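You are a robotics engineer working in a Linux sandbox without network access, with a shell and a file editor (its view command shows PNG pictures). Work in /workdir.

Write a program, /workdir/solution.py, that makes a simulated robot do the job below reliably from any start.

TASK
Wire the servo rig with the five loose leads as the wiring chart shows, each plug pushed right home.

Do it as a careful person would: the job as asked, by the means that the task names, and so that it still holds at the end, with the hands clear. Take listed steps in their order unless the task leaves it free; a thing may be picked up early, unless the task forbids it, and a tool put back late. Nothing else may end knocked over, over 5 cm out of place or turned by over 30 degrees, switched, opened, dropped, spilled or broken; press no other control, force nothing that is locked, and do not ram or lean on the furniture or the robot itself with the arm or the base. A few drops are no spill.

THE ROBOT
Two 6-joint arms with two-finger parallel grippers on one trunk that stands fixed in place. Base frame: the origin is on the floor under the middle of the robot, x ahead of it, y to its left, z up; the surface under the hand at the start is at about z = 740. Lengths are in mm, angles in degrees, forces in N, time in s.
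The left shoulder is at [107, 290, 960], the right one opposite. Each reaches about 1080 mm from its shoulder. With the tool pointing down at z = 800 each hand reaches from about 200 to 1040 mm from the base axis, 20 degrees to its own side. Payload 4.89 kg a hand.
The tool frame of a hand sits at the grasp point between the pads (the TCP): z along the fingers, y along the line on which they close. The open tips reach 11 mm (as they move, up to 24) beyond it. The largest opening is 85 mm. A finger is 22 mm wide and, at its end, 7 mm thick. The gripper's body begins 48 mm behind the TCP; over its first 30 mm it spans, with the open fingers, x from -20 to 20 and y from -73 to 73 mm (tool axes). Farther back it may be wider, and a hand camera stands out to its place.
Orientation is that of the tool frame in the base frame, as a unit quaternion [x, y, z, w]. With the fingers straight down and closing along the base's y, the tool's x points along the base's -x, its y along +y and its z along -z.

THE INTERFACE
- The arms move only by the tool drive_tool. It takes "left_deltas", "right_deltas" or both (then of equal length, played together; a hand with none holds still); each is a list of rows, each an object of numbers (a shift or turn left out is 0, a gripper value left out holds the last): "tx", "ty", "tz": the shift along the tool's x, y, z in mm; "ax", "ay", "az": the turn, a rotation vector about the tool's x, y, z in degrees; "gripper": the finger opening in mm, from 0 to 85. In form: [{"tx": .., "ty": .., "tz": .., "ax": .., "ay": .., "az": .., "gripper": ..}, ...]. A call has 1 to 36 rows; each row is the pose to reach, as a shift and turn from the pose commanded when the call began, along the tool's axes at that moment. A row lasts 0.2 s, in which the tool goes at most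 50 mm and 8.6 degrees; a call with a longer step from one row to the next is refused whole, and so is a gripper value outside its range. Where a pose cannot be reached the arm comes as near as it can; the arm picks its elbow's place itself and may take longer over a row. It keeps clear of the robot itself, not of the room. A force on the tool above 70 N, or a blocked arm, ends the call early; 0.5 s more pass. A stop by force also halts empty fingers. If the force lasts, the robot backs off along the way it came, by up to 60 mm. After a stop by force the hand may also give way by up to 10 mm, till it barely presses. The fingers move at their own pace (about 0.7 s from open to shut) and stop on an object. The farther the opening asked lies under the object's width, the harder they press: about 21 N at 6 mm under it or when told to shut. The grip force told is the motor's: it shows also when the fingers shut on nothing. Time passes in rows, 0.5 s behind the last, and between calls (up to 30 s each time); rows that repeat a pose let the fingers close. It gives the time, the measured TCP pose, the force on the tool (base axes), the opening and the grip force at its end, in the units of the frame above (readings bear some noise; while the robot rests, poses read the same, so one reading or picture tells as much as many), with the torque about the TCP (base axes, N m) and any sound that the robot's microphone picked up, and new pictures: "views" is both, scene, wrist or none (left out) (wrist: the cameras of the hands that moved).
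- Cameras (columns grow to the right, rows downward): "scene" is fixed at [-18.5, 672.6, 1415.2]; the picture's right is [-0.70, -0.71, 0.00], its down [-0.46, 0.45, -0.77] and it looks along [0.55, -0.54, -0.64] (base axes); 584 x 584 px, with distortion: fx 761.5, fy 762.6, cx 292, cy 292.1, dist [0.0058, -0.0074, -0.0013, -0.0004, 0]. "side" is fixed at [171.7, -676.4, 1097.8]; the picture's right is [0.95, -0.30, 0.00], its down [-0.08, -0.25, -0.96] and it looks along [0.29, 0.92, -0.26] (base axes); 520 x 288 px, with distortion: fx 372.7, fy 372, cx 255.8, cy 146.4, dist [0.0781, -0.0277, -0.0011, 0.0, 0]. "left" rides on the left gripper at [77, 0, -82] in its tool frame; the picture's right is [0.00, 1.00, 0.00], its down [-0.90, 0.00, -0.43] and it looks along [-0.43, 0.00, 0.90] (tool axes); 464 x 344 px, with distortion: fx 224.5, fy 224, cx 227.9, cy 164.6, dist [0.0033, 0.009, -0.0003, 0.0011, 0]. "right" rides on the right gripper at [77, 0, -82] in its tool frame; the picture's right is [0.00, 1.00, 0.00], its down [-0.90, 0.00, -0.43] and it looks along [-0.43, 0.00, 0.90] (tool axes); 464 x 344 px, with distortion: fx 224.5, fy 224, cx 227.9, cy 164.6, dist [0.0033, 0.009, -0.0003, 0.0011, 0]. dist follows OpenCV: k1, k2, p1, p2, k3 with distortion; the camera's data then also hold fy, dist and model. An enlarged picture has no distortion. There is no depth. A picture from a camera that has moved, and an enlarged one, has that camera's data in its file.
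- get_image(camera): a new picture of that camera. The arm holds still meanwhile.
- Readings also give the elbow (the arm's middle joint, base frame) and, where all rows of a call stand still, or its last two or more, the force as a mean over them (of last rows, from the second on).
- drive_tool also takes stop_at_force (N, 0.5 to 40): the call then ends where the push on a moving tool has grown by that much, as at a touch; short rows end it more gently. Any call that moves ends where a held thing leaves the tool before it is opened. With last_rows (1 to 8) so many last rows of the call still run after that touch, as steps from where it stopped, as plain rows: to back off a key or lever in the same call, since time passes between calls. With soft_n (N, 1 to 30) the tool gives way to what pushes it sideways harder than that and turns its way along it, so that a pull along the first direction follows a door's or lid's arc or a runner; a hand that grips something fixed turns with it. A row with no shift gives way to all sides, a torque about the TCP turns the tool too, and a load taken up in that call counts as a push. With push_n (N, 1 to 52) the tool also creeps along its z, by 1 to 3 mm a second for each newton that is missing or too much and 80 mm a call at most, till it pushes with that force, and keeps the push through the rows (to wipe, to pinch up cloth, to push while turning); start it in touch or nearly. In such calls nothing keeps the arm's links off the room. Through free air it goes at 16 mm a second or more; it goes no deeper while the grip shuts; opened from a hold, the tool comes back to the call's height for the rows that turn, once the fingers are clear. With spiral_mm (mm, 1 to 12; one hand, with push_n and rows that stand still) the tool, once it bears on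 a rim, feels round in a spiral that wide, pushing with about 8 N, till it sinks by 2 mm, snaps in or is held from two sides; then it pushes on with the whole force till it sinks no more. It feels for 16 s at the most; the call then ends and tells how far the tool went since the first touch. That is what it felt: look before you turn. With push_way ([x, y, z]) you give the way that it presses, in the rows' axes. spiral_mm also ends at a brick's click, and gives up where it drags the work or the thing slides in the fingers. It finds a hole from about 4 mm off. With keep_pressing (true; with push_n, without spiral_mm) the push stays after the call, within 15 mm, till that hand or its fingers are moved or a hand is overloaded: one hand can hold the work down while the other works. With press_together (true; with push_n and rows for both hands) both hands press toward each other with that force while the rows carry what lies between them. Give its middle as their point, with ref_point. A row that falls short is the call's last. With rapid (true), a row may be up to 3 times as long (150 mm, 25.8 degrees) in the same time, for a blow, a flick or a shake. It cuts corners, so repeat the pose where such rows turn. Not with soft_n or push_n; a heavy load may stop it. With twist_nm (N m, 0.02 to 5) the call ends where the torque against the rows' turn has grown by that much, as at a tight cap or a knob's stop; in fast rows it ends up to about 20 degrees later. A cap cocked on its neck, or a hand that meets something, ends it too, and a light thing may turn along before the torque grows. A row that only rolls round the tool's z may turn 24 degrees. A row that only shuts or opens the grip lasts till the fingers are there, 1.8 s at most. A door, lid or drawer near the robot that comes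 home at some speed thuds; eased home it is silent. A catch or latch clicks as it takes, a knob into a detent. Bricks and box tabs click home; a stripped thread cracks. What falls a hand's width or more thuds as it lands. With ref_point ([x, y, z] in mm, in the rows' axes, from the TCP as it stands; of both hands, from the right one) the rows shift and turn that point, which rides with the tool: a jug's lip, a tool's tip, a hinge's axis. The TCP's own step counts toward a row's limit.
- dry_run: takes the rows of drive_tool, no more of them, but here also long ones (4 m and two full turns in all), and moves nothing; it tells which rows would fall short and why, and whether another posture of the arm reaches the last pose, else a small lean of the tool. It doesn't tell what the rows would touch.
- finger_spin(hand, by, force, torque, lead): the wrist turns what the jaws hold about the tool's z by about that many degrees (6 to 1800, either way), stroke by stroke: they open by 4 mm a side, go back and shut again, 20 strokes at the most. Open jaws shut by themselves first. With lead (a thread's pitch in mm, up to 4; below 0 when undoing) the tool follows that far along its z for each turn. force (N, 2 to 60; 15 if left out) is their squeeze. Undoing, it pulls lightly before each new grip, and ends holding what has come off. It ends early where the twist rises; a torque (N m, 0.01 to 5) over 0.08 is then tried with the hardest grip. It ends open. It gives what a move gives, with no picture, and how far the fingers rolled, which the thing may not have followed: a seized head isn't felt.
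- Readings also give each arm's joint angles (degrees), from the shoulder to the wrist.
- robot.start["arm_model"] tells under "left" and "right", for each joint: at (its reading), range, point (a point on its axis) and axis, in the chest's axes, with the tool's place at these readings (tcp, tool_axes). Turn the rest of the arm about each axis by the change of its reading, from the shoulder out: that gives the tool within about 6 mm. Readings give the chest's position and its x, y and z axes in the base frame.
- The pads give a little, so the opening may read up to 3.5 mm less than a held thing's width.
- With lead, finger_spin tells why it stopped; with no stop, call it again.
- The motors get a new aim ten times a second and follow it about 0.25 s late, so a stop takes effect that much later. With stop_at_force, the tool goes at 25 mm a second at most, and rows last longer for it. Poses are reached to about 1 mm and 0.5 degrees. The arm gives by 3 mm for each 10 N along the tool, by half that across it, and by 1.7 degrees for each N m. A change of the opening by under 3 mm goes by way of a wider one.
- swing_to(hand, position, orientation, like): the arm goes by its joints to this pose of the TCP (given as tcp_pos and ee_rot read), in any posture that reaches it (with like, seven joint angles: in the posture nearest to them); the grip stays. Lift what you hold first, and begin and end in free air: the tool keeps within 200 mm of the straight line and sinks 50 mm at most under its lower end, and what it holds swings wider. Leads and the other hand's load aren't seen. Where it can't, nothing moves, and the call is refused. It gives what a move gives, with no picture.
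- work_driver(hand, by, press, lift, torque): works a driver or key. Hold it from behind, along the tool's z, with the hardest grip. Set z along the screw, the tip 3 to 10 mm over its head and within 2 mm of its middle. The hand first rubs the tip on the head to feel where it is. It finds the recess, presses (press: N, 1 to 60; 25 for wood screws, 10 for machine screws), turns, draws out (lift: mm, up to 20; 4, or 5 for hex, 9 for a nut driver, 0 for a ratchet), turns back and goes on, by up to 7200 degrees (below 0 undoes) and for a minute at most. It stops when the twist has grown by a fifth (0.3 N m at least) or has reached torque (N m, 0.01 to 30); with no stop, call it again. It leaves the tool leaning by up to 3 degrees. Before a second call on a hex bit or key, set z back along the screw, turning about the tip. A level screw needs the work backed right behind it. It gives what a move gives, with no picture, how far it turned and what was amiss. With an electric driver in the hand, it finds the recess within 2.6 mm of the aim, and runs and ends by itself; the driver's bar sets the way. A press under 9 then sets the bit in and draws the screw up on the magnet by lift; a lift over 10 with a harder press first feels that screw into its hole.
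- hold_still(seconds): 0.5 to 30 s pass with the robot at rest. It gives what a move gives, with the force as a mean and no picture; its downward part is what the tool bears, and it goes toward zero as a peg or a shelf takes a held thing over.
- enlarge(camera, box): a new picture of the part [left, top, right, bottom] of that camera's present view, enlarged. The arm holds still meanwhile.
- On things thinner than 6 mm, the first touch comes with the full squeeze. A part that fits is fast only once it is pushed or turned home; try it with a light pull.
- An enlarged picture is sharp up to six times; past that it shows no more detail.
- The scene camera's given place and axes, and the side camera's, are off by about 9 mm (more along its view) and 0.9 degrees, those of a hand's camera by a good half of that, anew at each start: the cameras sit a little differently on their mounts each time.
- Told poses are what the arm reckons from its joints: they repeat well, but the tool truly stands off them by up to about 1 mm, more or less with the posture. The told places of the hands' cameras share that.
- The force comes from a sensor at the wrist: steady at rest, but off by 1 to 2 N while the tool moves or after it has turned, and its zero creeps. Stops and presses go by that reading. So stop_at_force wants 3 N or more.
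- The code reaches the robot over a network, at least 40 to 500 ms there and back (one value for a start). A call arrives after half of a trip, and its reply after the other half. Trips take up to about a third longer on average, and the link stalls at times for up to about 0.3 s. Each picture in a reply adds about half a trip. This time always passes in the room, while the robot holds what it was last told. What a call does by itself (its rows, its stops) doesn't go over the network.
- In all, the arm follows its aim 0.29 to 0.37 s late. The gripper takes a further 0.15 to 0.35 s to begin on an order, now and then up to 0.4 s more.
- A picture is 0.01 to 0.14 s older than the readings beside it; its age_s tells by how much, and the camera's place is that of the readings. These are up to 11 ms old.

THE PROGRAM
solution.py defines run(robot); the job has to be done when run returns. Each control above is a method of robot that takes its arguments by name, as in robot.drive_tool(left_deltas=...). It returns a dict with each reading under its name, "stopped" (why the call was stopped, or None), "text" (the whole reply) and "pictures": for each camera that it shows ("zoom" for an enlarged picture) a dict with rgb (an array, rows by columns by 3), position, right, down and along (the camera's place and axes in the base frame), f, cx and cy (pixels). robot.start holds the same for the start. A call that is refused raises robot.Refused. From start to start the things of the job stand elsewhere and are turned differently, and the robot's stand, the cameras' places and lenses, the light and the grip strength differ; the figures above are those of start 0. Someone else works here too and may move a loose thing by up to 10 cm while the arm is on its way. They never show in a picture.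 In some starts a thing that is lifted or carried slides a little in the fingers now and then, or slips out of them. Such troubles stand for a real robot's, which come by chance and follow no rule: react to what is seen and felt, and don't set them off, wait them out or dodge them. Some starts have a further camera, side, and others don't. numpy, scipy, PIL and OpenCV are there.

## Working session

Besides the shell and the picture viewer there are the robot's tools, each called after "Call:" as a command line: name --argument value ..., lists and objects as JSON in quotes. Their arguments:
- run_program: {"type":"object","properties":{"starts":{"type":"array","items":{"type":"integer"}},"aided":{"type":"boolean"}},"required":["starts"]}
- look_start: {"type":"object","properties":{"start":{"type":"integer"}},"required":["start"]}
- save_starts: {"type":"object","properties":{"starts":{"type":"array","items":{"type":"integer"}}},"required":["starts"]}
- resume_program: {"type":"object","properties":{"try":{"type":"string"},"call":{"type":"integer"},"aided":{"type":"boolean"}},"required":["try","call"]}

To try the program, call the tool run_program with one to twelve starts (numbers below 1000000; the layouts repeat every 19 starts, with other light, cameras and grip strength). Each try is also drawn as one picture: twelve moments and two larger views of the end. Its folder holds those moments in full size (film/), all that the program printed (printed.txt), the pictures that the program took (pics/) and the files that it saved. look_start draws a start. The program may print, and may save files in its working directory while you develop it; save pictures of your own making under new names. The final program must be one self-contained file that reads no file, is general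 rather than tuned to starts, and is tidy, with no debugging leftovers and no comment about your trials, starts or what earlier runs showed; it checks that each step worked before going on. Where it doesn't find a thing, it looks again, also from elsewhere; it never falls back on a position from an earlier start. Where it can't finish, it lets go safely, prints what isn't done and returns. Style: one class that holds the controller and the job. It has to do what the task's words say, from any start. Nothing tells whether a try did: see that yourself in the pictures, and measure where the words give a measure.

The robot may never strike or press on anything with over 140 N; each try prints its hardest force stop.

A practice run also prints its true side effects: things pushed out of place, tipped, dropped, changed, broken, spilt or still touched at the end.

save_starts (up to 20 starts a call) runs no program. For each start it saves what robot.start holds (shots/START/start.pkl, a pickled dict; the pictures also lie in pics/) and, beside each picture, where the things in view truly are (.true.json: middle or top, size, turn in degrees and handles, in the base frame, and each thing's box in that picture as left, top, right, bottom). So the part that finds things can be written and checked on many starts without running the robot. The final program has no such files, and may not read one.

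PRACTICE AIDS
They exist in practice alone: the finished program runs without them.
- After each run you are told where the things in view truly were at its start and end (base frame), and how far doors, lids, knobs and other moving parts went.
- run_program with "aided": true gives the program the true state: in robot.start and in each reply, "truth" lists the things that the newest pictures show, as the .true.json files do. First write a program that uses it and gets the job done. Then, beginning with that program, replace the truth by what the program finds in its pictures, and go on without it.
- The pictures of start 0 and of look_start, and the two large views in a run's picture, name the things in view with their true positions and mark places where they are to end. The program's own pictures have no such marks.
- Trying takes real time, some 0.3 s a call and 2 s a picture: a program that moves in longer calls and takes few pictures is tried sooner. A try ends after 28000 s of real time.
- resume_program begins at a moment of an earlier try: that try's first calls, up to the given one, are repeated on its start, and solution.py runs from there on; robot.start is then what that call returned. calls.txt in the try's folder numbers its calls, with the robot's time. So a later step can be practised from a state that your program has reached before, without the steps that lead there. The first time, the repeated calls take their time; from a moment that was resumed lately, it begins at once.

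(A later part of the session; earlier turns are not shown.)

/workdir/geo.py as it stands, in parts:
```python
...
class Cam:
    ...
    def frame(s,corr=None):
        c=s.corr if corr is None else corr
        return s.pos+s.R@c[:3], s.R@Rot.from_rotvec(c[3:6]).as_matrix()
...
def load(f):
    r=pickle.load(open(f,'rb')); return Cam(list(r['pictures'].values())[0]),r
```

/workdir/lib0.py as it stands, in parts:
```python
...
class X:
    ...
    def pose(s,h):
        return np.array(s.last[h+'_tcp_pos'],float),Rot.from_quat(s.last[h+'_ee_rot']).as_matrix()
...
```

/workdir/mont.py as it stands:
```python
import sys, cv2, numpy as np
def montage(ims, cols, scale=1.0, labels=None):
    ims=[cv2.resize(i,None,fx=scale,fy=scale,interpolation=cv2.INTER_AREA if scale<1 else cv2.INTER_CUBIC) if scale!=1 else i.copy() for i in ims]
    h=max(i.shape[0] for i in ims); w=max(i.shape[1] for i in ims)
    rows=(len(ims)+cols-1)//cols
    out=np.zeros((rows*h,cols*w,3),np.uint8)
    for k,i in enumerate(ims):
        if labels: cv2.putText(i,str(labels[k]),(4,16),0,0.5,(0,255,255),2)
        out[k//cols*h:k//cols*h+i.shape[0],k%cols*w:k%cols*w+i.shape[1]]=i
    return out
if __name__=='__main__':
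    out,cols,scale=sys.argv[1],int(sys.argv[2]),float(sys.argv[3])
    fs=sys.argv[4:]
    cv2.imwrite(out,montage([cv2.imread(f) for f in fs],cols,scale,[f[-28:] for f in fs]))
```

```bash
cd /workdir; d=$(ls -d runs/*|tail -1); cd $d; python3 ../../mont.py ../../v/a.png 3 1 [ab]?.png; grep -av '^[ab][0-9]' printed.txt | cut -c1-420
```

```text
touch16 8.1 [480.3, -299.4, 764.2] F [0.0, 0.4, 0.1] T [-0.05, -0.02, 0.0] w 16.0 0.1 stopped in row 15 (right hand): the force on the tool changed by as much as was asked; the commanded pose now lies on the row's line, as far along as the tool got ["stopped in row 15 (right hand): the force on the tool changed by as much as was asked; the commanded pose now lies on the row's line, as far along as the tool got"]
touch28 13.8 [480.2, -299.7, 763.6] F [0.2, 0.5, 0.5] T [-0.06, 0.0, 0.0] w 27.9 0.0 stopped in row 15 (right hand): the force on the tool changed by as much as was asked; the commanded pose now lies on the row's line, as far along as the tool got ["stopped in row 15 (right hand): the force on the tool changed by as much as was asked; the commanded pose now lies on the row's line, as far along as the tool got"]
above 20.4 [459.9, -105.6, 788.1] F [-0.5, 0.5, -0.3] T [-0.08, -0.06, 0.01] w 30.0 0.1 None []
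down 22.5 [460.0, -105.6, 768.0] F [0.6, 0.0, 0.4] T [0.01, 0.09, 0.0] w 30.0 0.0 None []
shut 24.3 [460.0, -105.6, 768.0] F [1.0, -0.1, 0.4] T [0.01, 0.14, -0.01] w 16.0 20.9 None []
lift 26.0 [460.4, -105.6, 808.1] F [0.0, -0.1, -0.7] T [0.02, -0.01, -0.02] w 16.0 21.0 None []
off 0 0 real [-2.9  0.1  0.1] end [ 4.8  0.2 -0.7] [-8.1, 0.6, 0.6] None
off 1 0 real [-3.2  0.5  0.6] end [4.8 0.5 0.1] [-9.0, -2.1, 1.6] None
off -1 0 real [-2.7 -0.9  0.2] end [4.4 0.1 0.1] [3.2, 1.3, -1.0] 1
off 1.6 0 real [-3.1  1.7 -0.1] end [5.3 0.7 0.3] [-8.0, -2.5, 2.1] None
off -1.6 0 real [-3.1 -1.7 -0.2] end [4.3 0.  0.3] [4.0, 2.7, -1.7] 1
off 2.3 0 real [-3.1  1.9 -0.3] end [ 1.3  2.5 -0.1] [-1.1, 0.2, -0.1] 1
off 0 1 real [-3.  -0.5  0.9] end [ 5.4 -0.1  0.4] [-8.8, 1.4, -1.1] None
off 0 -1 real [-2.1 -0.1 -0.5] end [5.2 0.1 0.3] [-9.0, 1.6, 1.7] None
off 0 1.6 real [-2.5  0.6  1.5] end [5.4 0.5 0.9] [-8.4, -0.4, 0.4] None
off 0 -1.6 real [-3.  -0.4 -1.9] end [ 1.4 -0.2 -2.2] [-1.3, 0.0, -0.8] 1
off 0 2.3 real [-2.8  0.1  2.4] end [ 5.3 -0.1  1.8] [-7.2, 0.7, -1.0] None
off 0 -2.3 real [-1.9  0.  -2. ] end [ 1.2  0.1 -2.5] [-1.7, -0.1, -0.1] 1
[([469.0, 123.0, 747.0], -124.0, 88), ([433.0, 62.0, 747.0], -121.0, 90), ([366.0, 29.0, 747.0], -87.0, 90), ([370.0, -41.0, 747.0], -87.0, 90), ([522.0, -125.0, 768.0], -90.0, 85), ([481.0, -209.0, 747.0], -116.0, 90)]
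spiral 130.9 [543.7, -123.3, 794.5] F [-1.5, 0.8, 0.0] T [-0.01, -0.06, 0.03] w 16.0 20.1 stopped in row 3 (right hand): it sank and bears again, or is held from two sides; the commanded pose is now the measured one ['the right tool went since the first touch: [7.9, -0.5, 0.6]', 'heard: snap', 'stopped in row 3 (right hand): it sank and bears again, or is held from two sides; the commanded pose is now the measured on
[([469.0, 123.0, 747.0], -124.0, 88), ([433.0, 62.0, 747.0], -121.0, 90), ([366.0, 29.0, 747.0], -87.0, 90), ([370.0, -41.0, 747.0], -87.0, 90), ([545.0, -124.0, 773.0], -90.0, 81), ([482.0, -210.0, 747.0], -118.0, 90)]
back0 133.1 [543.6, -123.1, 794.4] F [6.0, -1.6, -2.0] T [-0.02, -0.11, -0.03] w 16.0 20.7 None []
back1 134.7 [542.5, -122.9, 794.4] F [8.7, 0.4, -2.7] T [-0.03, -0.2, 0.0] w 16.0 20.4 None []
back2 136.3 [536.9, -123.2, 795.0] F [0.4, 0.1, 1.0] T [-0.02, -0.02, 0.0] w 16.0 20.9 None ['heard: pop']
back3 137.9 [534.0, -123.2, 794.0] F [0.2, -0.2, -0.4] T [0.06, 0.03, -0.01] w 16.0 21.0 None []
back4 139.6 [531.0, -123.0, 794.1] F [0.3, -0.3, -0.1] T [0.05, 0.03, 0.01] w 16.0 20.8 None []
back5 141.2 [528.5, -123.0, 793.8] F [1.0, 0.0, -0.3] T [0.0, 0.14, -0.02] w 16.0 21.4 None []
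back6 142.8 [526.9, -123.1, 793.9] F [0.7, 0.0, -0.5] T [-0.01, 0.1, -0.01] w 16.0 20.9 None []
back7 144.4 [523.8, -123.0, 794.0] F [0.5, 0.0, -0.5] T [0.01, 0.07, -0.02] w 16.0 20.6 None []
back8 146.0 [521.1, -123.3, 793.9] F [0.7, -0.1, -0.4] T [0.02, 0.12, -0.01] w 16.0 21.6 None []
back9 147.6 [519.7, -123.1, 794.0] F [0.8, 0.0, -0.8] T [0.0, 0.12, 0.0] w 16.0 20.7 None []
above 158.7 [467.5, 333.5, 786.4] F [-0.1, -0.8, 0.0] T [0.12, -0.03, 0.03] w 30.4 0.0 None []
down 160.5 [466.5, 332.1, 767.3] F [0.3, 0.5, 0.1] T [-0.06, 0.05, 0.0] w 30.4 0.0 None []
shut 162.3 [466.9, 332.8, 767.4] F [0.1, 0.6, -0.1] T [-0.08, 0.03, 0.0] w 16.0 20.5 None []
lift 163.9 [467.1, 332.8, 807.7] F [0.6, 0.5, -0.5] T [-0.07, 0.08, -0.02] w 16.0 20.8 None []
off 0 0 real [-3.1 -0.1  0.1] end [ 5.9  0.  -0. ] [-4.8, 0.9, 1.0] None
off 1 0 real [-2.7  0.7 -0.2] end [ 6.   0.1 -0. ] [-5.3, -2.3, 1.8] None
off -1 0 real [-2.9 -0.5  0.7] end [ 6.1 -0.3 -0. ] [-5.6, 1.9, 1.3] None
off 1.6 0 real [-2.8  1.5 -0.8] end [ 5.9  0.2 -0. ] [-5.3, -4.3, 4.5] None
off -1.6 0 real [-3.  -1.2 -0.2] end [ 6.2 -0.1 -0. ] [-5.3, 1.9, 1.3] None
off 0 1 real [-2.6  0.5  0.1] end [ 6.1  0.1 -0.1] [-6.1, 0.2, -1.2] None
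off 0 -1 real [-3.1 -0.4 -0. ] end [ 5.9 -0.1  0.1] [-4.3, 0.4, 0.7] None
off 0 1.6 real [-2.1  0.   1.8] end [6.6 0.2 0.8] [-6.1, 0.1, -1.5] None
off 0 -1.6 real [-2.6  0.3 -2.4] end [ 1.2  0.1 -2.4] [-1.5, -0.4, -0.5] 1
[([502.0, 405.0, 747.0], -81.0, 90), ([521.0, 335.0, 768.0], -90.0, 89)]
spiral 248.2 [543.6, 335.0, 791.2] F [-1.1, -0.6, -0.4] T [0.05, -0.02, -0.02] w 16.0 20.6 stopped in row 3 (left hand): it sank and bears again, or is held from two sides; the commanded pose is now the measured one ['the left tool went since the first touch: [11.1, 1.6, 2.1]', 'heard: snap', 'stopped in row 3 (left hand): it sank and bears again, or is held from two sides; the commanded pose is now the measured one'
[([503.0, 406.0, 747.0], -80.0, 90), ([547.0, 335.0, 771.0], -90.0, 88)]
back0 250.4 [543.5, 335.0, 791.1] F [4.3, -0.3, -1.8] T [0.01, -0.01, -0.01] w 16.0 21.1 None []
back1 252.0 [541.5, 335.0, 790.8] F [8.9, -0.9, -2.3] T [0.07, 0.01, -0.01] w 16.0 20.9 None []
back2 253.6 [537.3, 335.1, 791.1] F [3.7, -0.2, -0.7] T [-0.01, 0.04, -0.01] w 16.0 20.7 None []
back3 255.2 [533.4, 335.0, 791.2] F [0.5, 0.0, 0.6] T [0.02, 0.12, 0.01] w 16.0 20.9 None ['heard: pop']
back4 256.8 [531.9, 334.9, 791.1] F [0.9, -0.9, 0.2] T [0.14, 0.13, 0.0] w 16.0 20.9 None []
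back5 258.4 [528.7, 334.8, 790.8] F [0.1, -0.1, -0.2] T [0.03, 0.01, -0.01] w 16.0 20.7 None []
back6 260.0 [525.8, 334.9, 790.6] F [0.8, -0.5, -0.4] T [0.09, 0.12, -0.01] w 16.0 21.4 None []
back7 261.6 [524.2, 335.0, 790.8] F [0.4, -0.6, -0.3] T [0.09, 0.07, 0.0] w 16.0 21.0 None []
back8 263.2 [521.0, 335.0, 790.6] F [0.5, -0.6, -0.2] T [0.09, 0.07, 0.0] w 16.0 20.6 None []
back9 264.8 [518.5, 335.0, 790.6] F [0.5, 0.2, -0.5] T [-0.01, 0.07, 0.0] w 16.0 20.6 None []
```

View /workdir/v/a.png

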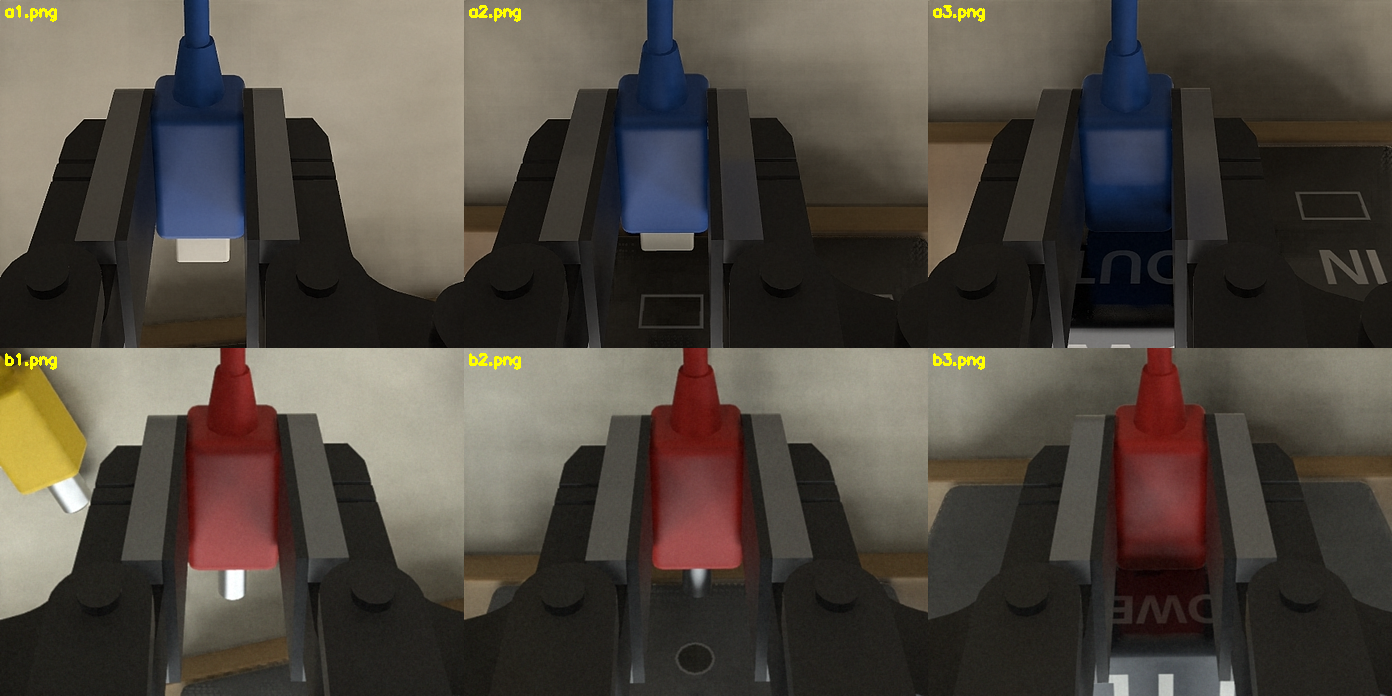

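```bash
cd /workdir; mkdir -p src; cat > src/00_head.py <<'E'
"""Wire the servo rig as its chart shows, with the two hand cameras as the only eyes.

Each hand first calibrates its camera on the rig's sockets. It then repeats one cycle: survey
the table, choose a plug, grip it, push it into its socket, and check the result.

Lengths are in mm and angles in degrees. The rig's frame has its origin on the table under the
middle of the socket faces, with x into the sockets, y to the left and z up. A plug's frame has
its origin in the middle of the body, with x towards the metal tip.
"""
import itertools
from types import SimpleNamespace

import cv2
import numpy as np
from scipy import ndimage
from scipy.optimize import least_squares
from scipy.spatial.transform import Rotation

# The rig: each socket's place along it and how its mouth looks.
SOCKETS = {
    "STOP": (335, "wide hole"),
    "BATTERY POWER": (235, "ringed hole"),
    "CONTROLLER STOP": (130, "wide hole"),
    "CONTROLLER POWER": (85, "narrow hole"),
    "CONTROLLER BUS": (40, "slot"),
    "SHOULDER IN": (-66, "ringed slot"),
    "SHOULDER OUT": (-104, "ringed slot"),
    "ELBOW IN": (-186, "ringed slot"),
    "ELBOW OUT": (-224, "ringed slot"),
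    "WRIST IN": (-306, "ringed slot"),
    "WRIST OUT": (-344, "ringed slot"),
}
SOCKET_HEIGHT = 30.0
LANDMARKS = [("red", (39, 335, 77)), ("orange", (52, -88, 66)),
             ("orange", (52, -205, 66)), ("orange", (52, -321, 66))]

# The wiring chart: the lead's colour, its left socket and its right socket.
CHART = [
    ("yellow", "STOP", "CONTROLLER STOP"),
    ("red", "BATTERY POWER", "CONTROLLER POWER"),
    ("blue", "CONTROLLER BUS", "SHOULDER IN"),
    ("blue", "SHOULDER OUT", "ELBOW IN"),
    ("blue", "ELBOW OUT", "WRIST IN"),
]

# The leads.
BODY = np.array([26.0, 16.0, 14.0])
BOOT_END = -23.0
TIP_LENGTH = {"yellow": 12.0, "red": 12.0, "blue": 10.0}
CABLE_LENGTH = {"yellow": 360.0, "red": 300.0, "blue": 300.0}

# The robot.
TABLE_Z = 740.0
COLOURS = {"left": ("red", "yellow"), "right": ("blue",)}
CAMERA_PLACE = np.array([77.0, 0.0, -82.0])
CAMERA_AXIS = np.array([-0.43, 0.0, 0.903])
FINGER_REACH = 24.0
E
cat > src/10_geo.py <<'E'


# ---------------------------------------------------------------- geometry

def turn(axis, degrees):
    return Rotation.from_euler(axis, degrees, degrees=True).as_matrix()


def wrap(degrees):
    return (degrees + 180.0) % 360.0 - 180.0


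def direction(degrees):
    angle = np.radians(degrees)
    return np.stack([np.cos(angle), np.sin(angle)], -1)


def tool_axes(yaw=0.0, tilt=0.0, spin=0.0):
    """Fingers down, leaning forward by tilt, with the camera looking towards yaw."""
    return turn("z", yaw) @ turn("y", 180.0 - tilt) @ turn("z", spin)


def rig_frame(pose):
    """Origin and axes of the rig from its x, y, z and yaw."""
    return np.array(pose[:3]), turn("z", pose[3])


def socket_place(name):
    return np.array([0.0, SOCKETS[name][0], SOCKET_HEIGHT])


def make_view(picture):
    """A picture with its camera's data, in the base frame."""
    u, _, vt = np.linalg.svd(np.array([picture[k] for k in ("right", "down", "along")], float).T)
    return SimpleNamespace(
        rgb=np.asarray(picture["rgb"], np.float32), place=np.array(picture["position"], float),
        axes=u @ vt, focal=np.array([picture["f"], picture.get("fy", picture["f"])]),
        centre=np.array([picture["cx"], picture["cy"]]), dist=picture.get("dist"))


def reframe(view, origin, axes, mount=np.zeros(6)):
    """The view in another frame, with the camera moved by its mounting error."""
    place = view.place + view.axes @ mount[:3]
    camera_axes = view.axes @ Rotation.from_rotvec(mount[3:], degrees=True).as_matrix()
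    return SimpleNamespace(**{**vars(view), "place": (place - origin) @ axes,
                              "axes": axes.T @ camera_axes})


def project(view, points):
    local = (np.asarray(points, float) - view.place) @ view.axes
    depth = np.maximum(local[..., 2], 1e-3)
    x, y = local[..., 0] / depth, local[..., 1] / depth
    if view.dist is not None:
        k1, k2, p1, p2, k3 = view.dist[:5]
        r = np.minimum(x * x + y * y, 4.0)
        gain = 1 + r * (k1 + r * (k2 + r * k3))
        x, y = (x * gain + 2 * p1 * x * y + p2 * (r + 2 * x * x),
                y * gain + 2 * p2 * x * y + p1 * (r + 2 * y * y))
    return np.stack([x, y], -1) * view.focal + view.centre


def in_picture(view, pixels, margin=0.0):
    size = np.array(view.rgb.shape[1::-1]) - 1
    return np.all((pixels >= margin) & (pixels <= size - margin), -1)


def sample(image, pixels):
    pixels = np.clip(pixels, -1e4, 1e4).astype(np.float32)
    return cv2.remap(image, pixels[..., 0], pixels[..., 1], cv2.INTER_LINEAR)


def plane_points(xs, ys, z):
    """A level grid, indexed by x and then y."""
    x, y = np.meshgrid(xs, ys, indexing="ij")
    return np.stack([x, y, np.full(x.shape, float(z))], -1)


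def seen_at_height(eye, point, z):
    """Where the line of sight through a point meets the level z."""
    return (eye + (point - eye) * (z - eye[2]) / (point[2] - eye[2]))[:2]


# ---------------------------------------------------------------- colours

def balance(rgb):
    """Scale the channels so that the table, the largest pale thing in view, comes out grey."""
    pixels = rgb[::3, ::3].reshape(-1, 3)
    top, low = pixels.max(1), pixels.min(1)
    pale = pixels[(low > 0.6 * top) & (top > 0.55 * np.percentile(top, 85))]
    if len(pale) < 100:
        return rgb
    grey = np.median(pale, 0)
    return rgb * (grey.mean() / grey).astype(np.float32)


def colour_strength(rgb, colour):
    """How strongly each pixel has the colour: 0 on the table, about 0.5 on a thing of it."""
    r, g, b = np.moveaxis(rgb, -1, 0)
    excess = {"blue": np.minimum(b - r, 2.5 * (b - g)),
              "red": r - g - 2 * np.maximum(g - b, 0),
              "yellow": np.minimum(r, g) - b - np.maximum(r - 1.15 * g, 0),
              "orange": np.minimum(1.5 * (r - 1.2 * g), 3 * (g - b))}[colour]
    return excess / (rgb.max(-1) + 25.0)


# ---------------------------------------------------------------- finding the rig

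def landmark_blobs(view, colour, height):
    """Middles of the blobs of a colour that have the size of the button or of a servo's horn."""
    xs, ys = np.arange(250.0, 950.0, 2), np.arange(-750.0, 750.0, 2)
    strength = colour_strength(balance(view.rgb), colour)
    mask = sample(strength, project(view, plane_points(xs, ys, TABLE_Z + height))) > 0.25
    mask = ndimage.binary_opening(ndimage.binary_closing(mask, np.ones((3, 3))), np.ones((3, 3)))
    _, _, stats, middles = cv2.connectedComponentsWithStats(mask.astype(np.uint8))
    return [np.array([xs[0] + 2 * row, ys[0] + 2 * column])
            for (column, row), area in zip(middles[1:], stats[1:, 4] * 4) if 250 < area < 1600]


def locate_rig(views):
    """The rig's rough pose from the stop button and the three horns, or None."""
    model = np.array([complex(*place[:2]) for _, place in LANDMARKS])
    kinds = {(colour, place[2]) for colour, place in LANDMARKS}
    blobs = {colour: np.array([complex(*middle) for view in views
                               for middle in landmark_blobs(view, colour, height)])
             for colour, height in kinds}
    found = [blobs[colour] for colour, _ in LANDMARKS]
    if not all(len(candidates) for candidates in found):
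        return None
    best, best_miss = None, 14.0
    for button, horn in itertools.product(found[0], found[-1]):
        heading = np.exp(1j * np.angle((horn - button) / (model[-1] - model[0])))
        expected = (button + horn) / 2 + heading * (model - (model[0] + model[-1]) / 2)
        nearest = np.array([c[np.argmin(abs(c - e))] for c, e in zip(found, expected)])
        miss = abs(nearest - expected).max()
        if miss < best_miss:
            origin = (nearest - heading * model).mean()
            best = np.array([origin.real, origin.imag, TABLE_Z, np.degrees(np.angle(heading))])
            best_miss = miss
    return best


FACE_STEP = 0.25


def mouth_template(kind):
    """The look of a socket's mouth from the front."""
    z, y = np.mgrid[-28:29, -38:39] * FACE_STEP
    if "slot" in kind:
        outside = np.maximum(abs(y) - 5.8, abs(z) - 3.55)
    else:
        outside = np.hypot(y, z) - (4.6 if kind == "wide hole" else 3.35)
    hole = np.clip(0.5 - outside / FACE_STEP, 0, 1)
    ring = np.clip(1.7 - abs(outside - 0.3) / FACE_STEP, 0, 1)
    look = {"ringed slot": ring - 0.08 * hole, "ringed hole": ring - 0.7 * hole}.get(kind, -hole)
    return cv2.GaussianBlur(look.astype(np.float32), (0, 0), 1.4)


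def mouth_scores(view, name, reach):
    """How well the socket's mouth fits at each shift along the face (rows: up, columns: left)."""
    template = mouth_template(SOCKETS[name][1])
    rows, columns = np.array(template.shape) // 2 + int(reach / FACE_STEP)
    z, y = np.mgrid[-rows:rows + 1, -columns:columns + 1] * FACE_STEP
    pixels = project(view, socket_place(name) + np.stack([0 * y, y, z], -1))
    face = sample(view.rgb.mean(-1), pixels)
    return cv2.matchTemplate(face, template, cv2.TM_CCOEFF_NORMED)


def find_mouths(view, reach):
    """Pixels of the sockets' mouths, sought as one pattern within reach of where they should be."""
    names = [n for n in SOCKETS if in_picture(view, project(view, socket_place(n)), 18)]
    if not names:
        return {}
    scores = {name: mouth_scores(view, name, reach) for name in names}
    slack = 2 * int(min(reach, 3.5) / FACE_STEP) + 1
    pattern = sum(np.maximum(ndimage.maximum_filter(s, slack), 0) ** 2 for s in scores.values())
    near = ndimage.maximum_filter(pattern == pattern.max(), slack)
    mouths = {}
    for name, score in scores.items():
        row, column = np.unravel_index(np.argmax(score * near), score.shape)
        if score[row, column] > 0.5 and 0 < min(row, column) and max(row, column) < len(score) - 1:
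            patch = score[row - 1:row + 2, column - 1:column + 2]
            peak = np.array([column + peak_shift(patch[1]), row + peak_shift(patch[:, 1])])
            shift = (peak - len(score) // 2) * FACE_STEP
            mouths[name] = project(view, socket_place(name) + np.r_[0, shift])
    return mouths


def peak_shift(three):
    bend = three[0] - 2 * three[1] + three[2]
    return float(np.clip(0.5 * (three[0] - three[2]) / min(bend, -1e-6), -1, 1))


def adjust(sightings, state, rough_pose):
    """Fit the rig's pose (4 values) and the camera's mounting error (6) to sighted mouths."""
    prior = np.r_[rough_pose, np.zeros(6)]
    spread = np.array([12, 12, 5, 1.5, 4, 4, 4, 0.6, 0.6, 0.6])

    def misses(values):
        parts = [np.zeros(0)]
        for view, mouths in sightings:
            if mouths:
                seen = reframe(view, *rig_frame(values[:4]), values[4:])
                pixels = project(seen, [socket_place(name) for name in mouths])
                parts.append((pixels - list(mouths.values())).ravel())
        return np.concatenate(parts)

    fit = least_squares(lambda v: np.r_[misses(v) / 0.4, 0.6 * (v - prior) / spread], state,
                        loss="soft_l1", x_scale=spread)
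    return fit.x, abs(misses(fit.x))
E
cat src/00_head.py src/10_geo.py > core.py; python3 - <<'E'
from core import *
import pickle,json,glob,time
for n in range(19):
    s=pickle.load(open(f'shots/{n}/start.pkl','rb'))
    b=[t['centre'] for f in glob.glob(f'shots/{n}/pics/*.true.json') for t in json.load(open(f))['things'] if 'button' in t['name']]
    t=time.time()
    p=locate_rig([make_view(s['pictures'][h]) for h in ('left','right')])
    print(n,None if p is None else p.round(1), (p[:2]-np.array(b[0][:2])+[39,335]).round(1) if b and p is not None else None,round(time.time()-t,2))
E
```

```text
0 [569.4  93.3 740.    1.5] [10.4 -6.7] 0.29
1 [523.6 -49.1 740.    1. ] [14.6  0.9] 0.24
2 [618.3  98.2 740.    1.7] [ 9.3 -1.8] 0.25
3 [ 5.655e+02 -1.600e+00  7.400e+02  5.000e-01] [ 6.5 -1.6] 0.24
4 [517.7  -2.  740.    1.7] [ 8.7 -2. ] 0.25
5 [ 5.176e+02 -4.200e+00  7.400e+02  7.000e-01] [ 8.6 -4.2] 0.23
6 [620.2  49.6 740.    1.2] [11.2 -0.4] 0.24
7 [612.6  -1.9 740.    1.6] [ 3.6 -1.9] 0.24
8 [567.7  44.6 740.    0.9] [ 8.7 -5.4] 0.25
9 [5.175e+02 4.920e+01 7.400e+02 7.000e-01] [ 8.5 -0.8] 0.19
10 None None 0.21
11 [519.6  -4.5 740.    1.6] [10.6 -4.5] 0.24
12 None None 0.23
13 [517.1  -3.3 740.    1.1] [ 8.1 -3.3] 0.18
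14 [618.2 -53.6 740.    1.7] [ 9.2 -3.6] 0.19
15 [ 5.16e+02 -9.00e-01  7.40e+02  5.00e-01] [ 7.  -0.9] 0.18
16 [518.3  48.7 740.    2.3] [ 9.3 -1.3] 0.24
17 [520.6  -3.6 740.    1.7] [11.6 -3.6] 0.22
18 [523.4   3.8 740.    1.5] [14.4  3.8] 0.22
```

```bash
cd /workdir; sed -i 's/(52, -88, 66)/(64, -93, 66)/; s/(52, -205, 66)/(65, -205, 66)/; s/(52, -321, 66)/(64, -317, 66)/' src/00_head.py
cat > src/50_ctl.py <<'E'


class RigWiring:
    """The arms' controller and the wiring job."""

    def __init__(self, robot):
        self.robot = robot
        self.reading = dict(robot.start)
        self.aim = {hand: self.base_pose(hand) for hand in COLOURS}
        self.frame = {hand: (np.zeros(3), np.eye(3)) for hand in COLOURS}
        self.mount = {hand: np.zeros(6) for hand in COLOURS}
        self.heard = ""

    # ------------------------------------------------------------ arms

    def base_pose(self, hand):
        return (np.array(self.reading[hand + "_tcp_pos"], float),
                Rotation.from_quat(self.reading[hand + "_ee_rot"]).as_matrix())

    def pose(self, hand):
        """The tool's measured pose in the hand's working frame."""
        (origin, axes), (place, tool) = self.frame[hand], self.base_pose(hand)
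        return (place - origin) @ axes, axes.T @ tool

    def force(self, hand):
        return np.array(self.reading[hand + "_contact_force"]) @ self.frame[hand][1]

    def note(self, reply):
        self.reading.update(reply)
        self.heard += "".join(line for line in reply["text"].splitlines() if "heard" in line)
        return reply

    def rows_to(self, hand, place, axes, step):
        """Rows that lead straight from the commanded pose to a pose of the working frame."""
        origin, frame = self.frame[hand]
        start, tool = self.aim[hand]
        shift = (origin + frame @ place - start) @ tool
        rotation = Rotation.from_matrix(tool.T @ frame @ axes).as_rotvec(degrees=True)
        count = int(max(1, np.ceil(np.linalg.norm(shift) / step),
                        np.ceil(np.linalg.norm(rotation) / 8.0)))
        return [np.r_[shift, rotation] * (k + 1) / count for k in range(count)]

    def play(self, hand, rows, grip=None, **options):
        """Run rows of shift and turn, and keep track of the commanded pose."""
        fingers = {} if grip is None else {"gripper": grip}
        deltas = [dict(zip(("tx", "ty", "tz", "ax", "ay", "az"), map(float, row)), **fingers)
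                  for row in rows]
        reply = self.note(self.robot.drive_tool(**{hand + "_deltas": deltas}, **options))
        start, tool = self.aim[hand]
        self.aim[hand] = (start + tool @ rows[-1][:3],
                          tool @ Rotation.from_rotvec(rows[-1][3:], degrees=True).as_matrix())
        if reply["stopped"]:
            self.aim[hand] = self.base_pose(hand)
        return not reply["stopped"]

    def move(self, hand, place, axes=None, grip=None, step=45.0, rest=0, **options):
        """Go straight through free air; tells whether the tool got there."""
        place = np.array(place, float)
        axes = self.pose(hand)[1] if axes is None else axes
        while True:
            rows = self.rows_to(hand, place, axes, step)
            rows += rows[-1:] * rest
            if not self.play(hand, rows[:36], grip, **options):
                return False
            if len(rows) <= 36:
                break
        (aimed, aimed_axes), (actual, actual_axes) = self.aim[hand], self.base_pose(hand)
        twist = Rotation.from_matrix(aimed_axes.T @ actual_axes).as_rotvec()
        arrived = np.linalg.norm(actual - aimed) < 4 and np.linalg.norm(twist) < 0.04
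        trust = 0.25 if arrived else 1.0
        self.aim[hand] = (aimed + trust * (actual - aimed),
                          aimed_axes @ Rotation.from_rotvec(trust * twist).as_matrix())
        return arrived

    def grip(self, hand, opening):
        self.play(hand, [np.zeros(6)], opening)
        return self.reading[hand + "_width"]

    # ------------------------------------------------------------ cameras

    def snapshot(self, hand, box=None):
        """A view of the hand's camera, as told, in the base frame."""
        if box is None:
            return make_view(self.note(self.robot.get_image(camera=hand))["pictures"][hand])
        reply = self.robot.enlarge(camera=hand, box=[int(edge) for edge in box])
        return make_view(self.note(reply)["pictures"]["zoom"])

    def look(self, hand, box=None):
        """A view in the rig's frame, with the camera's mounting error taken out."""
        return reframe(self.snapshot(hand, box), *self.frame[hand], self.mount[hand])

    def point_camera(self, hand, target, axes, distance):
        place = target - axes @ (distance * CAMERA_AXIS + CAMERA_PLACE)
        return self.move(hand, place, axes, grip=85, rest=1)

    # ------------------------------------------------------------ finding the rig

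    def find_rig(self):
        """The rig's rough pose, from the first pictures or else from further places."""
        views = [make_view(self.robot.start["pictures"][hand]) for hand in COLOURS]
        for x, y, z in ((480, 280, 1120), (400, 200, 1180), (560, 380, 1150), (330, 330, 1100)):
            pose = locate_rig(views)
            if pose is not None:
                return pose
            for hand, side in (("left", 1), ("right", -1)):
                self.move(hand, (x, side * y, z), tool_axes(), grip=85)
            views += [self.snapshot(hand) for hand in COLOURS]
        return locate_rig(views)

    def park(self, hand):
        self.move(hand, (-170, 480 if hand == "left" else -520, 300), tool_axes())

    def calibrate(self, hand, rough_pose):
        """Fit the rig's pose and the camera's mounting to views of the sockets."""
        middle, outer, inner = {"left": (110, 285, 160), "right": (-205, -270, -10)}[hand]
        outlooks = [(middle, 0, 25, 0, 230), (outer, 0, 12, 0, 210), (middle, 0, 15, 50, 250),
                    (middle, 0, 15, -50, 250), (inner, 0, 38, 0, 250), (middle, 30, 25, 0, 230),
                    (middle, -30, 25, 0, 230), (outer, 0, 32, 0, 250)]
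        state, sightings = np.r_[rough_pose, np.zeros(6)], []

        def sight(view, reach):
            return view, find_mouths(reframe(view, *rig_frame(state[:4]), state[4:]), reach)

        for along, yaw, tilt, spin, distance in outlooks:
            self.frame[hand] = rig_frame(state[:4])
            self.point_camera(hand, np.array([0, along, SOCKET_HEIGHT]),
                              tool_axes(yaw, tilt, spin), distance)
            settled = sum(len(mouths) > 1 for _, mouths in sightings) >= 3
            sightings.append(sight(self.snapshot(hand, (122, 85, 334, 244)), 7 if settled else 16))
            state, _ = adjust(sightings, state, rough_pose)
        sightings = [sight(view, 2.5) for view, _ in sightings]
        state, misses = adjust(sightings, state, rough_pose)
        self.frame[hand], self.mount[hand] = rig_frame(state[:4]), state[4:]
        return sum(len(mouths) > 1 for _, mouths in sightings) >= 5 and np.median(misses) < 0.5
E
cat > debug.py <<'E'


import pickle as _pk
class _Spy:
    def __init__(s,robot):
        s.r=robot; s.start=robot.start; s.Refused=robot.Refused; s.n=0; s.tag=''; s.job=None
    def __getattr__(s,name):
        f=getattr(s.r,name)
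        def call(**kw):
            r=f(**kw); s.n+=1
            if r.get('pictures'):
                import sys
                fr=sys._getframe(1); names=[]
                while fr is not None and len(names)<4: names.append(fr.f_code.co_name); fr=fr.f_back
                who=[n for n in names if n not in('look','snapshot','<listcomp>')][0]
                d=dict(r); d['kw']=kw; d['pictures']={k:{**p,'rgb':cv2.imencode('.png',p['rgb'])[1]} for k,p in r['pictures'].items()}
                if s.job is not None: d['frame']=s.job.frame; d['mount']=s.job.mount
                _pk.dump(d,open(f'p{s.n:03d}_{who}.pkl','wb'))
            return r
        return call
E
cat > dbgload.py <<'E'
import pickle,cv2,glob,numpy as np
import core
from mont import montage
def load(f):
    d=pickle.load(open(f,'rb'))
    for p in d['pictures'].values(): p['rgb']=cv2.imdecode(p['rgb'],1)
    d['hand']=d['kw'].get('camera'); d['raw']=core.make_view(list(d['pictures'].values())[0])
    if 'frame' in d and d['hand'] in d['frame']: d['view']=core.reframe(d['raw'],*d['frame'][d['hand']],d['mount'][d['hand']])
    return d
def bgr(rgb): return np.ascontiguousarray(np.clip(rgb,0,255).astype(np.uint8)[...,::-1])
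E
cat src/*.py > core.py; cat core.py debug.py > solution.py; cat >> solution.py <<'E'
def run(robot):
    import time
    t=time.time()
    spy=_Spy(robot); j=RigWiring(spy); spy.job=j
    np.set_printoptions(suppress=True,precision=2)
    rough=j.find_rig(); print('rough',rough)
    for h in COLOURS: j.frame[h]=rig_frame(rough)
    j.park('right')
    for h in COLOURS:
        ok=j.calibrate(h,rough); print(h,ok,j.frame[h][0],np.degrees(j.frame[h][1][1,0]).round(2),j.mount[h],j.reading['clock'])
        def survey():
            j.move(h,(-300+77,170 if h=='left' else -170,480-82),tool_axes(),rest=1)
            j.look(h,(0,14,248,200)); j.look(h,(216,14,464,200))
        survey()
        j.park(h)
    print('real',time.time()-t)
E
```

```text
(no output)
```

Call:
run_program --starts '[1,3,10,12]' --aided true

```text
start 1: the program ran to its end; ended at 62 s after 41 calls; force stops 0; side effects: none; picture: runs/006_start1/film.png
truly, at the start (base frame, mm): yellow lead middle [323.0, 111.0, 743.0]; yellow plug middle [439.0, 144.0, 747.0], turned -101.0 degrees; yellow plug middle [418.0, 36.0, 747.0], turned -101.0 degrees; red lead middle [277.0, 214.0, 743.0]; red plug middle [360.0, 270.0, 747.0], turned -76.0 degrees; red plug middle [376.0, 202.0, 747.0], turned -76.0 degrees; blue lead middle [279.0, -88.0, 743.0]; blue plug middle [366.0, -39.0, 747.0], turned -78.0 degrees; blue plug middle [375.0, -104.0, 747.0], turned -78.0 degrees; blue lead middle [290.0, -180.0, 743.0]; blue plug middle [389.0, -175.0, 747.0], turned -105.0 degrees; blue plug middle [368.0, -240.0, 747.0], turned -109.0 degrees; blue lead middle [392.0, -258.0, 743.0]; blue plug middle [477.0, -197.0, 747.0], turned -105.0 degrees; blue plug middle [459.0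, -265.0, 747.0], turned -105.0 degrees; rig stop button middle [548.0, 285.0, 813.0], slid to -0.0 (shut 0.0, open 5.0)
truly, at the end (base frame, mm): yellow lead middle [323.0, 111.0, 743.0]; yellow plug middle [439.0, 144.0, 747.0], turned -101.0 degrees; yellow plug middle [418.0, 36.0, 747.0], turned -101.0 degrees; red lead middle [277.0, 214.0, 743.0]; red plug middle [360.0, 270.0, 747.0], turned -76.0 degrees; red plug middle [376.0, 202.0, 747.0], turned -76.0 degrees; blue lead middle [279.0, -88.0, 743.0]; blue plug middle [366.0, -39.0, 747.0], turned -78.0 degrees; blue plug middle [375.0, -104.0, 747.0], turned -78.0 degrees; blue lead middle [290.0, -180.0, 743.0]; blue plug middle [389.0, -175.0, 747.0], turned -105.0 degrees; blue plug middle [368.0, -240.0, 747.0], turned -109.0 degrees; blue lead middle [392.0, -258.0, 743.0]; blue plug middle [477.0, -197.0, 747.0], turned -105.0 degrees; blue plug middle [459.0, -265.0, 747.0], turned -105.0 degrees; rig stop button middle [548.0, 285.0, 813.0], slid to -0.0 (shut 0.0, open 5.0)
truly, parts that move: rig stop button slides from 0 (shut) to 5 (open) mm: -0 at the start, -0 to -0 on the way, -0 at the end
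rough [515.63 -47.93 740.    -0.05]
left True [510.61 -49.43 740.35] -0.01 [-1.85 -0.53 -3.    0.67  0.53  0.1 ] 25.7
right True [508.35 -49.38 741.18] 0.07 [ -2.1    0.03 -12.94   0.01   0.22  -0.47] 55.2
real 74.06574559211731

start 3: the program ran to its end; ended at 52 s after 41 calls; force stops 0; side effects: none; picture: runs/006_start3/film.png
truly, at the start (base frame, mm): yellow lead middle [354.0, 120.0, 743.0]; yellow plug middle [468.0, 160.0, 747.0], turned -98.0 degrees; yellow plug middle [453.0, 51.0, 747.0], turned -98.0 degrees; red lead middle [433.0, 308.0, 743.0]; red plug middle [533.0, 307.0, 747.0], turned -110.0 degrees; red plug middle [509.0, 242.0, 747.0], turned -110.0 degrees; blue lead middle [413.0, -70.0, 743.0]; blue plug middle [481.0, 3.0, 747.0], turned -63.0 degrees; blue plug middle [512.0, -60.0, 747.0], turned -63.0 degrees; blue lead middle [295.0, -141.0, 743.0]; blue plug middle [384.0, -97.0, 747.0], turned -85.0 degrees; blue plug middle [391.0, -167.0, 747.0], turned -85.0 degrees; blue lead middle [361.0, -263.0, 743.0]; blue plug middle [461.0, -259.0, 747.0], turned -108.0 degrees; blue plug middle [439.0, -326.0, 747.0], turned -108.0 degrees; rig stop button middle [598.0, 335.0, 813.0], slid to -0.0 (shut 0.0, open 5.0)
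truly, at the end (base frame, mm): yellow lead middle [354.0, 120.0, 743.0]; yellow plug middle [468.0, 160.0, 747.0], turned -98.0 degrees; yellow plug middle [453.0, 51.0, 747.0], turned -98.0 degrees; red lead middle [433.0, 308.0, 743.0]; red plug middle [533.0, 307.0, 747.0], turned -110.0 degrees; red plug middle [509.0, 242.0, 747.0], turned -110.0 degrees; blue lead middle [413.0, -70.0, 743.0]; blue plug middle [481.0, 3.0, 747.0], turned -63.0 degrees; blue plug middle [512.0, -60.0, 747.0], turned -63.0 degrees; blue lead middle [295.0, -141.0, 743.0]; blue plug middle [384.0, -97.0, 747.0], turned -85.0 degrees; blue plug middle [391.0, -167.0, 747.0], turned -85.0 degrees; blue lead middle [361.0, -263.0, 743.0]; blue plug middle [461.0, -259.0, 747.0], turned -108.0 degrees; blue plug middle [439.0, -326.0, 747.0], turned -108.0 degrees; rig stop button middle [598.0, 335.0, 813.0], slid to -0.0 (shut 0.0, open 5.0)
truly, parts that move: rig stop button slides from 0 (shut) to 5 (open) mm: -0 at the start, -0 to -0 on the way, -0 at the end
rough [557.57  -0.32 740.    -0.51]
left True [560.1   -1.08 739.02] -0.09 [-0.33 -1.27 -0.75 -0.09 -0.44  0.14] 21.7
right True [559.18   1.46 740.41] 0.18 [ 2.89  4.32  2.23 -0.08  0.02 -0.05] 46.2
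real 64.69361305236816

start 10: the program ran to its end; ended at 65 s after 41 calls; force stops 0; side effects: none; picture: runs/006_start10/film.png
truly, at the start (base frame, mm): yellow lead middle [462.0, 91.0, 748.0]; yellow plug middle [526.0, 191.0, 747.0], turned -59.0 degrees; yellow plug middle [582.0, 96.0, 747.0], turned -59.0 degrees; red lead middle [399.0, 359.0, 743.0]; red plug middle [494.0, 389.0, 747.0], turned -93.0 degrees; red plug middle [491.0, 319.0, 747.0], turned -93.0 degrees; blue lead middle [363.0, 101.0, 743.0]; blue plug middle [447.0, 154.0, 747.0], turned -78.0 degrees; blue plug middle [461.0, 86.0, 747.0], turned -78.0 degrees; blue lead middle [444.0, -148.0, 743.0]; blue plug middle [520.0, -84.0, 747.0], turned -71.0 degrees; blue plug middle [543.0, -150.0, 747.0], turned -71.0 degrees; blue lead middle [449.0, -295.0, 743.0]; blue plug middle [506.0, -214.0, 747.0], turned -56.0 degrees; blue plug middle [546.0, -272.0, 747.0], turned -56.0 degrees; rig stop button middle [648.0, 385.0, 813.0], slid to -0.0 (shut 0.0, open 5.0)
truly, at the end (base frame, mm): yellow lead middle [462.0, 91.0, 748.0]; yellow plug middle [526.0, 191.0, 747.0], turned -59.0 degrees; yellow plug middle [582.0, 96.0, 747.0], turned -59.0 degrees; red lead middle [399.0, 359.0, 743.0]; red plug middle [494.0, 389.0, 747.0], turned -93.0 degrees; red plug middle [491.0, 319.0, 747.0], turned -93.0 degrees; blue lead middle [363.0, 101.0, 743.0]; blue plug middle [447.0, 154.0, 747.0], turned -78.0 degrees; blue plug middle [461.0, 86.0, 747.0], turned -78.0 degrees; blue lead middle [444.0, -148.0, 743.0]; blue plug middle [520.0, -84.0, 747.0], turned -71.0 degrees; blue plug middle [543.0, -150.0, 747.0], turned -71.0 degrees; blue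 lead middle [449.0, -295.0, 743.0]; blue plug middle [506.0, -214.0, 747.0], turned -56.0 degrees; blue plug middle [546.0, -272.0, 747.0], turned -56.0 degrees; rig stop button middle [648.0, 385.0, 813.0], slid to -0.0 (shut 0.0, open 5.0)
truly, parts that move: rig stop button slides from 0 (shut) to 5 (open) mm: -0 at the start, -0 to -0 on the way, -0 at the end
rough [613.61  43.   740.    -0.06]
left True [609.72  49.97 739.61] 0.01 [-0.34 -5.24 -3.57  0.01 -0.38  0.26] 26.4
right True [610.08  48.99 739.91] -0.15 [ 1.32 -4.07 -7.51 -0.27  0.92  0.1 ] 57.4
real 73.55908942222595

start 12: the program ran to its end; ended at 58 s after 45 calls; force stops 0; side effects: none; picture: runs/006_start12/film.png
truly, at the start (base frame, mm): yellow lead middle [299.0, 125.0, 744.0]; yellow plug middle [418.0, 149.0, 747.0], turned -106.0 degrees; yellow plug middle [389.0, 43.0, 747.0], turned -106.0 degrees; red lead middle [351.0, 197.0, 743.0]; red plug middle [414.0, 274.0, 747.0], turned -60.0 degrees; red plug middle [449.0, 213.0, 747.0], turned -60.0 degrees; blue lead middle [289.0, -45.0, 743.0]; blue plug middle [378.0, -1.0, 747.0], turned -85.0 degrees; blue plug middle [385.0, -71.0, 747.0], turned -85.0 degrees; blue lead middle [286.0, -221.0, 744.0]; blue plug middle [376.0, -179.0, 747.0], turned -86.0 degrees; blue plug middle [382.0, -249.0, 747.0], turned -86.0 degrees; blue lead middle [327.0, -255.0, 743.0]; blue plug middle [418.0, -216.0, 747.0], turned -87.0 degrees; blue plug middle [422.0, -285.0, 747.0], turned -87.0 degrees; pliers middle [789.0, -377.0, 748.0], turned -12.0 degrees
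truly, at the end (base frame, mm): yellow lead middle [299.0, 125.0, 744.0]; yellow plug middle [418.0, 149.0, 747.0], turned -106.0 degrees; yellow plug middle [389.0, 43.0, 747.0], turned -106.0 degrees; red lead middle [351.0, 197.0, 743.0]; red plug middle [414.0, 274.0, 747.0], turned -60.0 degrees; red plug middle [449.0, 213.0, 747.0], turned -60.0 degrees; blue lead middle [289.0, -45.0, 743.0]; blue plug middle [378.0, -1.0, 747.0], turned -85.0 degrees; blue plug middle [385.0, -71.0, 747.0], turned -85.0 degrees; blue lead middle [286.0, -221.0, 744.0]; blue plug middle [376.0, -179.0, 747.0], turned -86.0 degrees; blue plug middle [382.0, -249.0, 747.0], turned -86.0 degrees; blue lead middle [327.0, -255.0, 743.0]; blue plug middle [418.0, -216.0, 747.0], turned -87.0 degrees; blue plug middle [422.0, -285.0, 747.0], turned -87.0 degrees; rig stop button middle [548.0, 285.0, 813.0], slid to -0.0 (shut 0.0, open 5.0)
truly, parts that move: rig stop button slides from 0 (shut) to 5 (open) mm: -0 at the start, -0 to -0 on the way, -0 at the end
rough [510.06 -48.3  740.    -0.53]
left True [508.49 -49.76 739.43] 0.01 [-1.16 -2.33  2.8   0.52 -0.11 -0.13] 27.2
right True [509.51 -49.55 740.18] 0.1 [ 2.22  2.19 -2.48 -0.34  0.05  0.23] 52.7
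real 72.05024337768555
```

```bash
cd /workdir; for d in $(ls -d runs/*|tail -4); do echo $d; cat $d/printed.txt; done
```

```text
runs/006_start1
rough [515.63 -47.93 740.    -0.05]
left True [510.61 -49.43 740.35] -0.01 [-1.85 -0.53 -3.    0.67  0.53  0.1 ] 25.7
right True [508.35 -49.38 741.18] 0.07 [ -2.1    0.03 -12.94   0.01   0.22  -0.47] 55.2
real 74.06574559211731
runs/006_start10
rough [613.61  43.   740.    -0.06]
left True [609.72  49.97 739.61] 0.01 [-0.34 -5.24 -3.57  0.01 -0.38  0.26] 26.4
right True [610.08  48.99 739.91] -0.15 [ 1.32 -4.07 -7.51 -0.27  0.92  0.1 ] 57.4
real 73.55908942222595
runs/006_start12
rough [510.06 -48.3  740.    -0.53]
left True [508.49 -49.76 739.43] 0.01 [-1.16 -2.33  2.8   0.52 -0.11 -0.13] 27.2
right True [509.51 -49.55 740.18] 0.1 [ 2.22  2.19 -2.48 -0.34  0.05  0.23] 52.7
real 72.05024337768555
runs/006_start3
rough [557.57  -0.32 740.    -0.51]
left True [560.1   -1.08 739.02] -0.09 [-0.33 -1.27 -0.75 -0.09 -0.44  0.14] 21.7
right True [559.18   1.46 740.41] 0.18 [ 2.89  4.32  2.23 -0.08  0.02 -0.05] 46.2
real 64.69361305236816
```

```bash
cd /workdir; cat > t1.py <<'E'
from dbgload import *
from core import *
import sys
ims=[]
for d in sys.argv[1:]:
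    fs=sorted(glob.glob(d+'/p*_survey.pkl'))
    for k in (0,2):
        vs=[load(f)['view'] for f in fs[k:k+2]]
        P=plane_points(np.arange(40,-400,-1.),np.arange(560,-560,-1.),4)
        out=np.zeros(P.shape[:2]+(3,),np.float32)
        for v in vs:
            px=project(v,P); m=in_picture(v,px); out[m]=sample(balance(v.rgb),px)[m]
        ims.append(bgr(out))
cv2.imwrite('v/a.png',montage(ims,2,0.85))
E
python3 t1.py runs/006_start{1,3,10,12}
```

```text
(no output)
```

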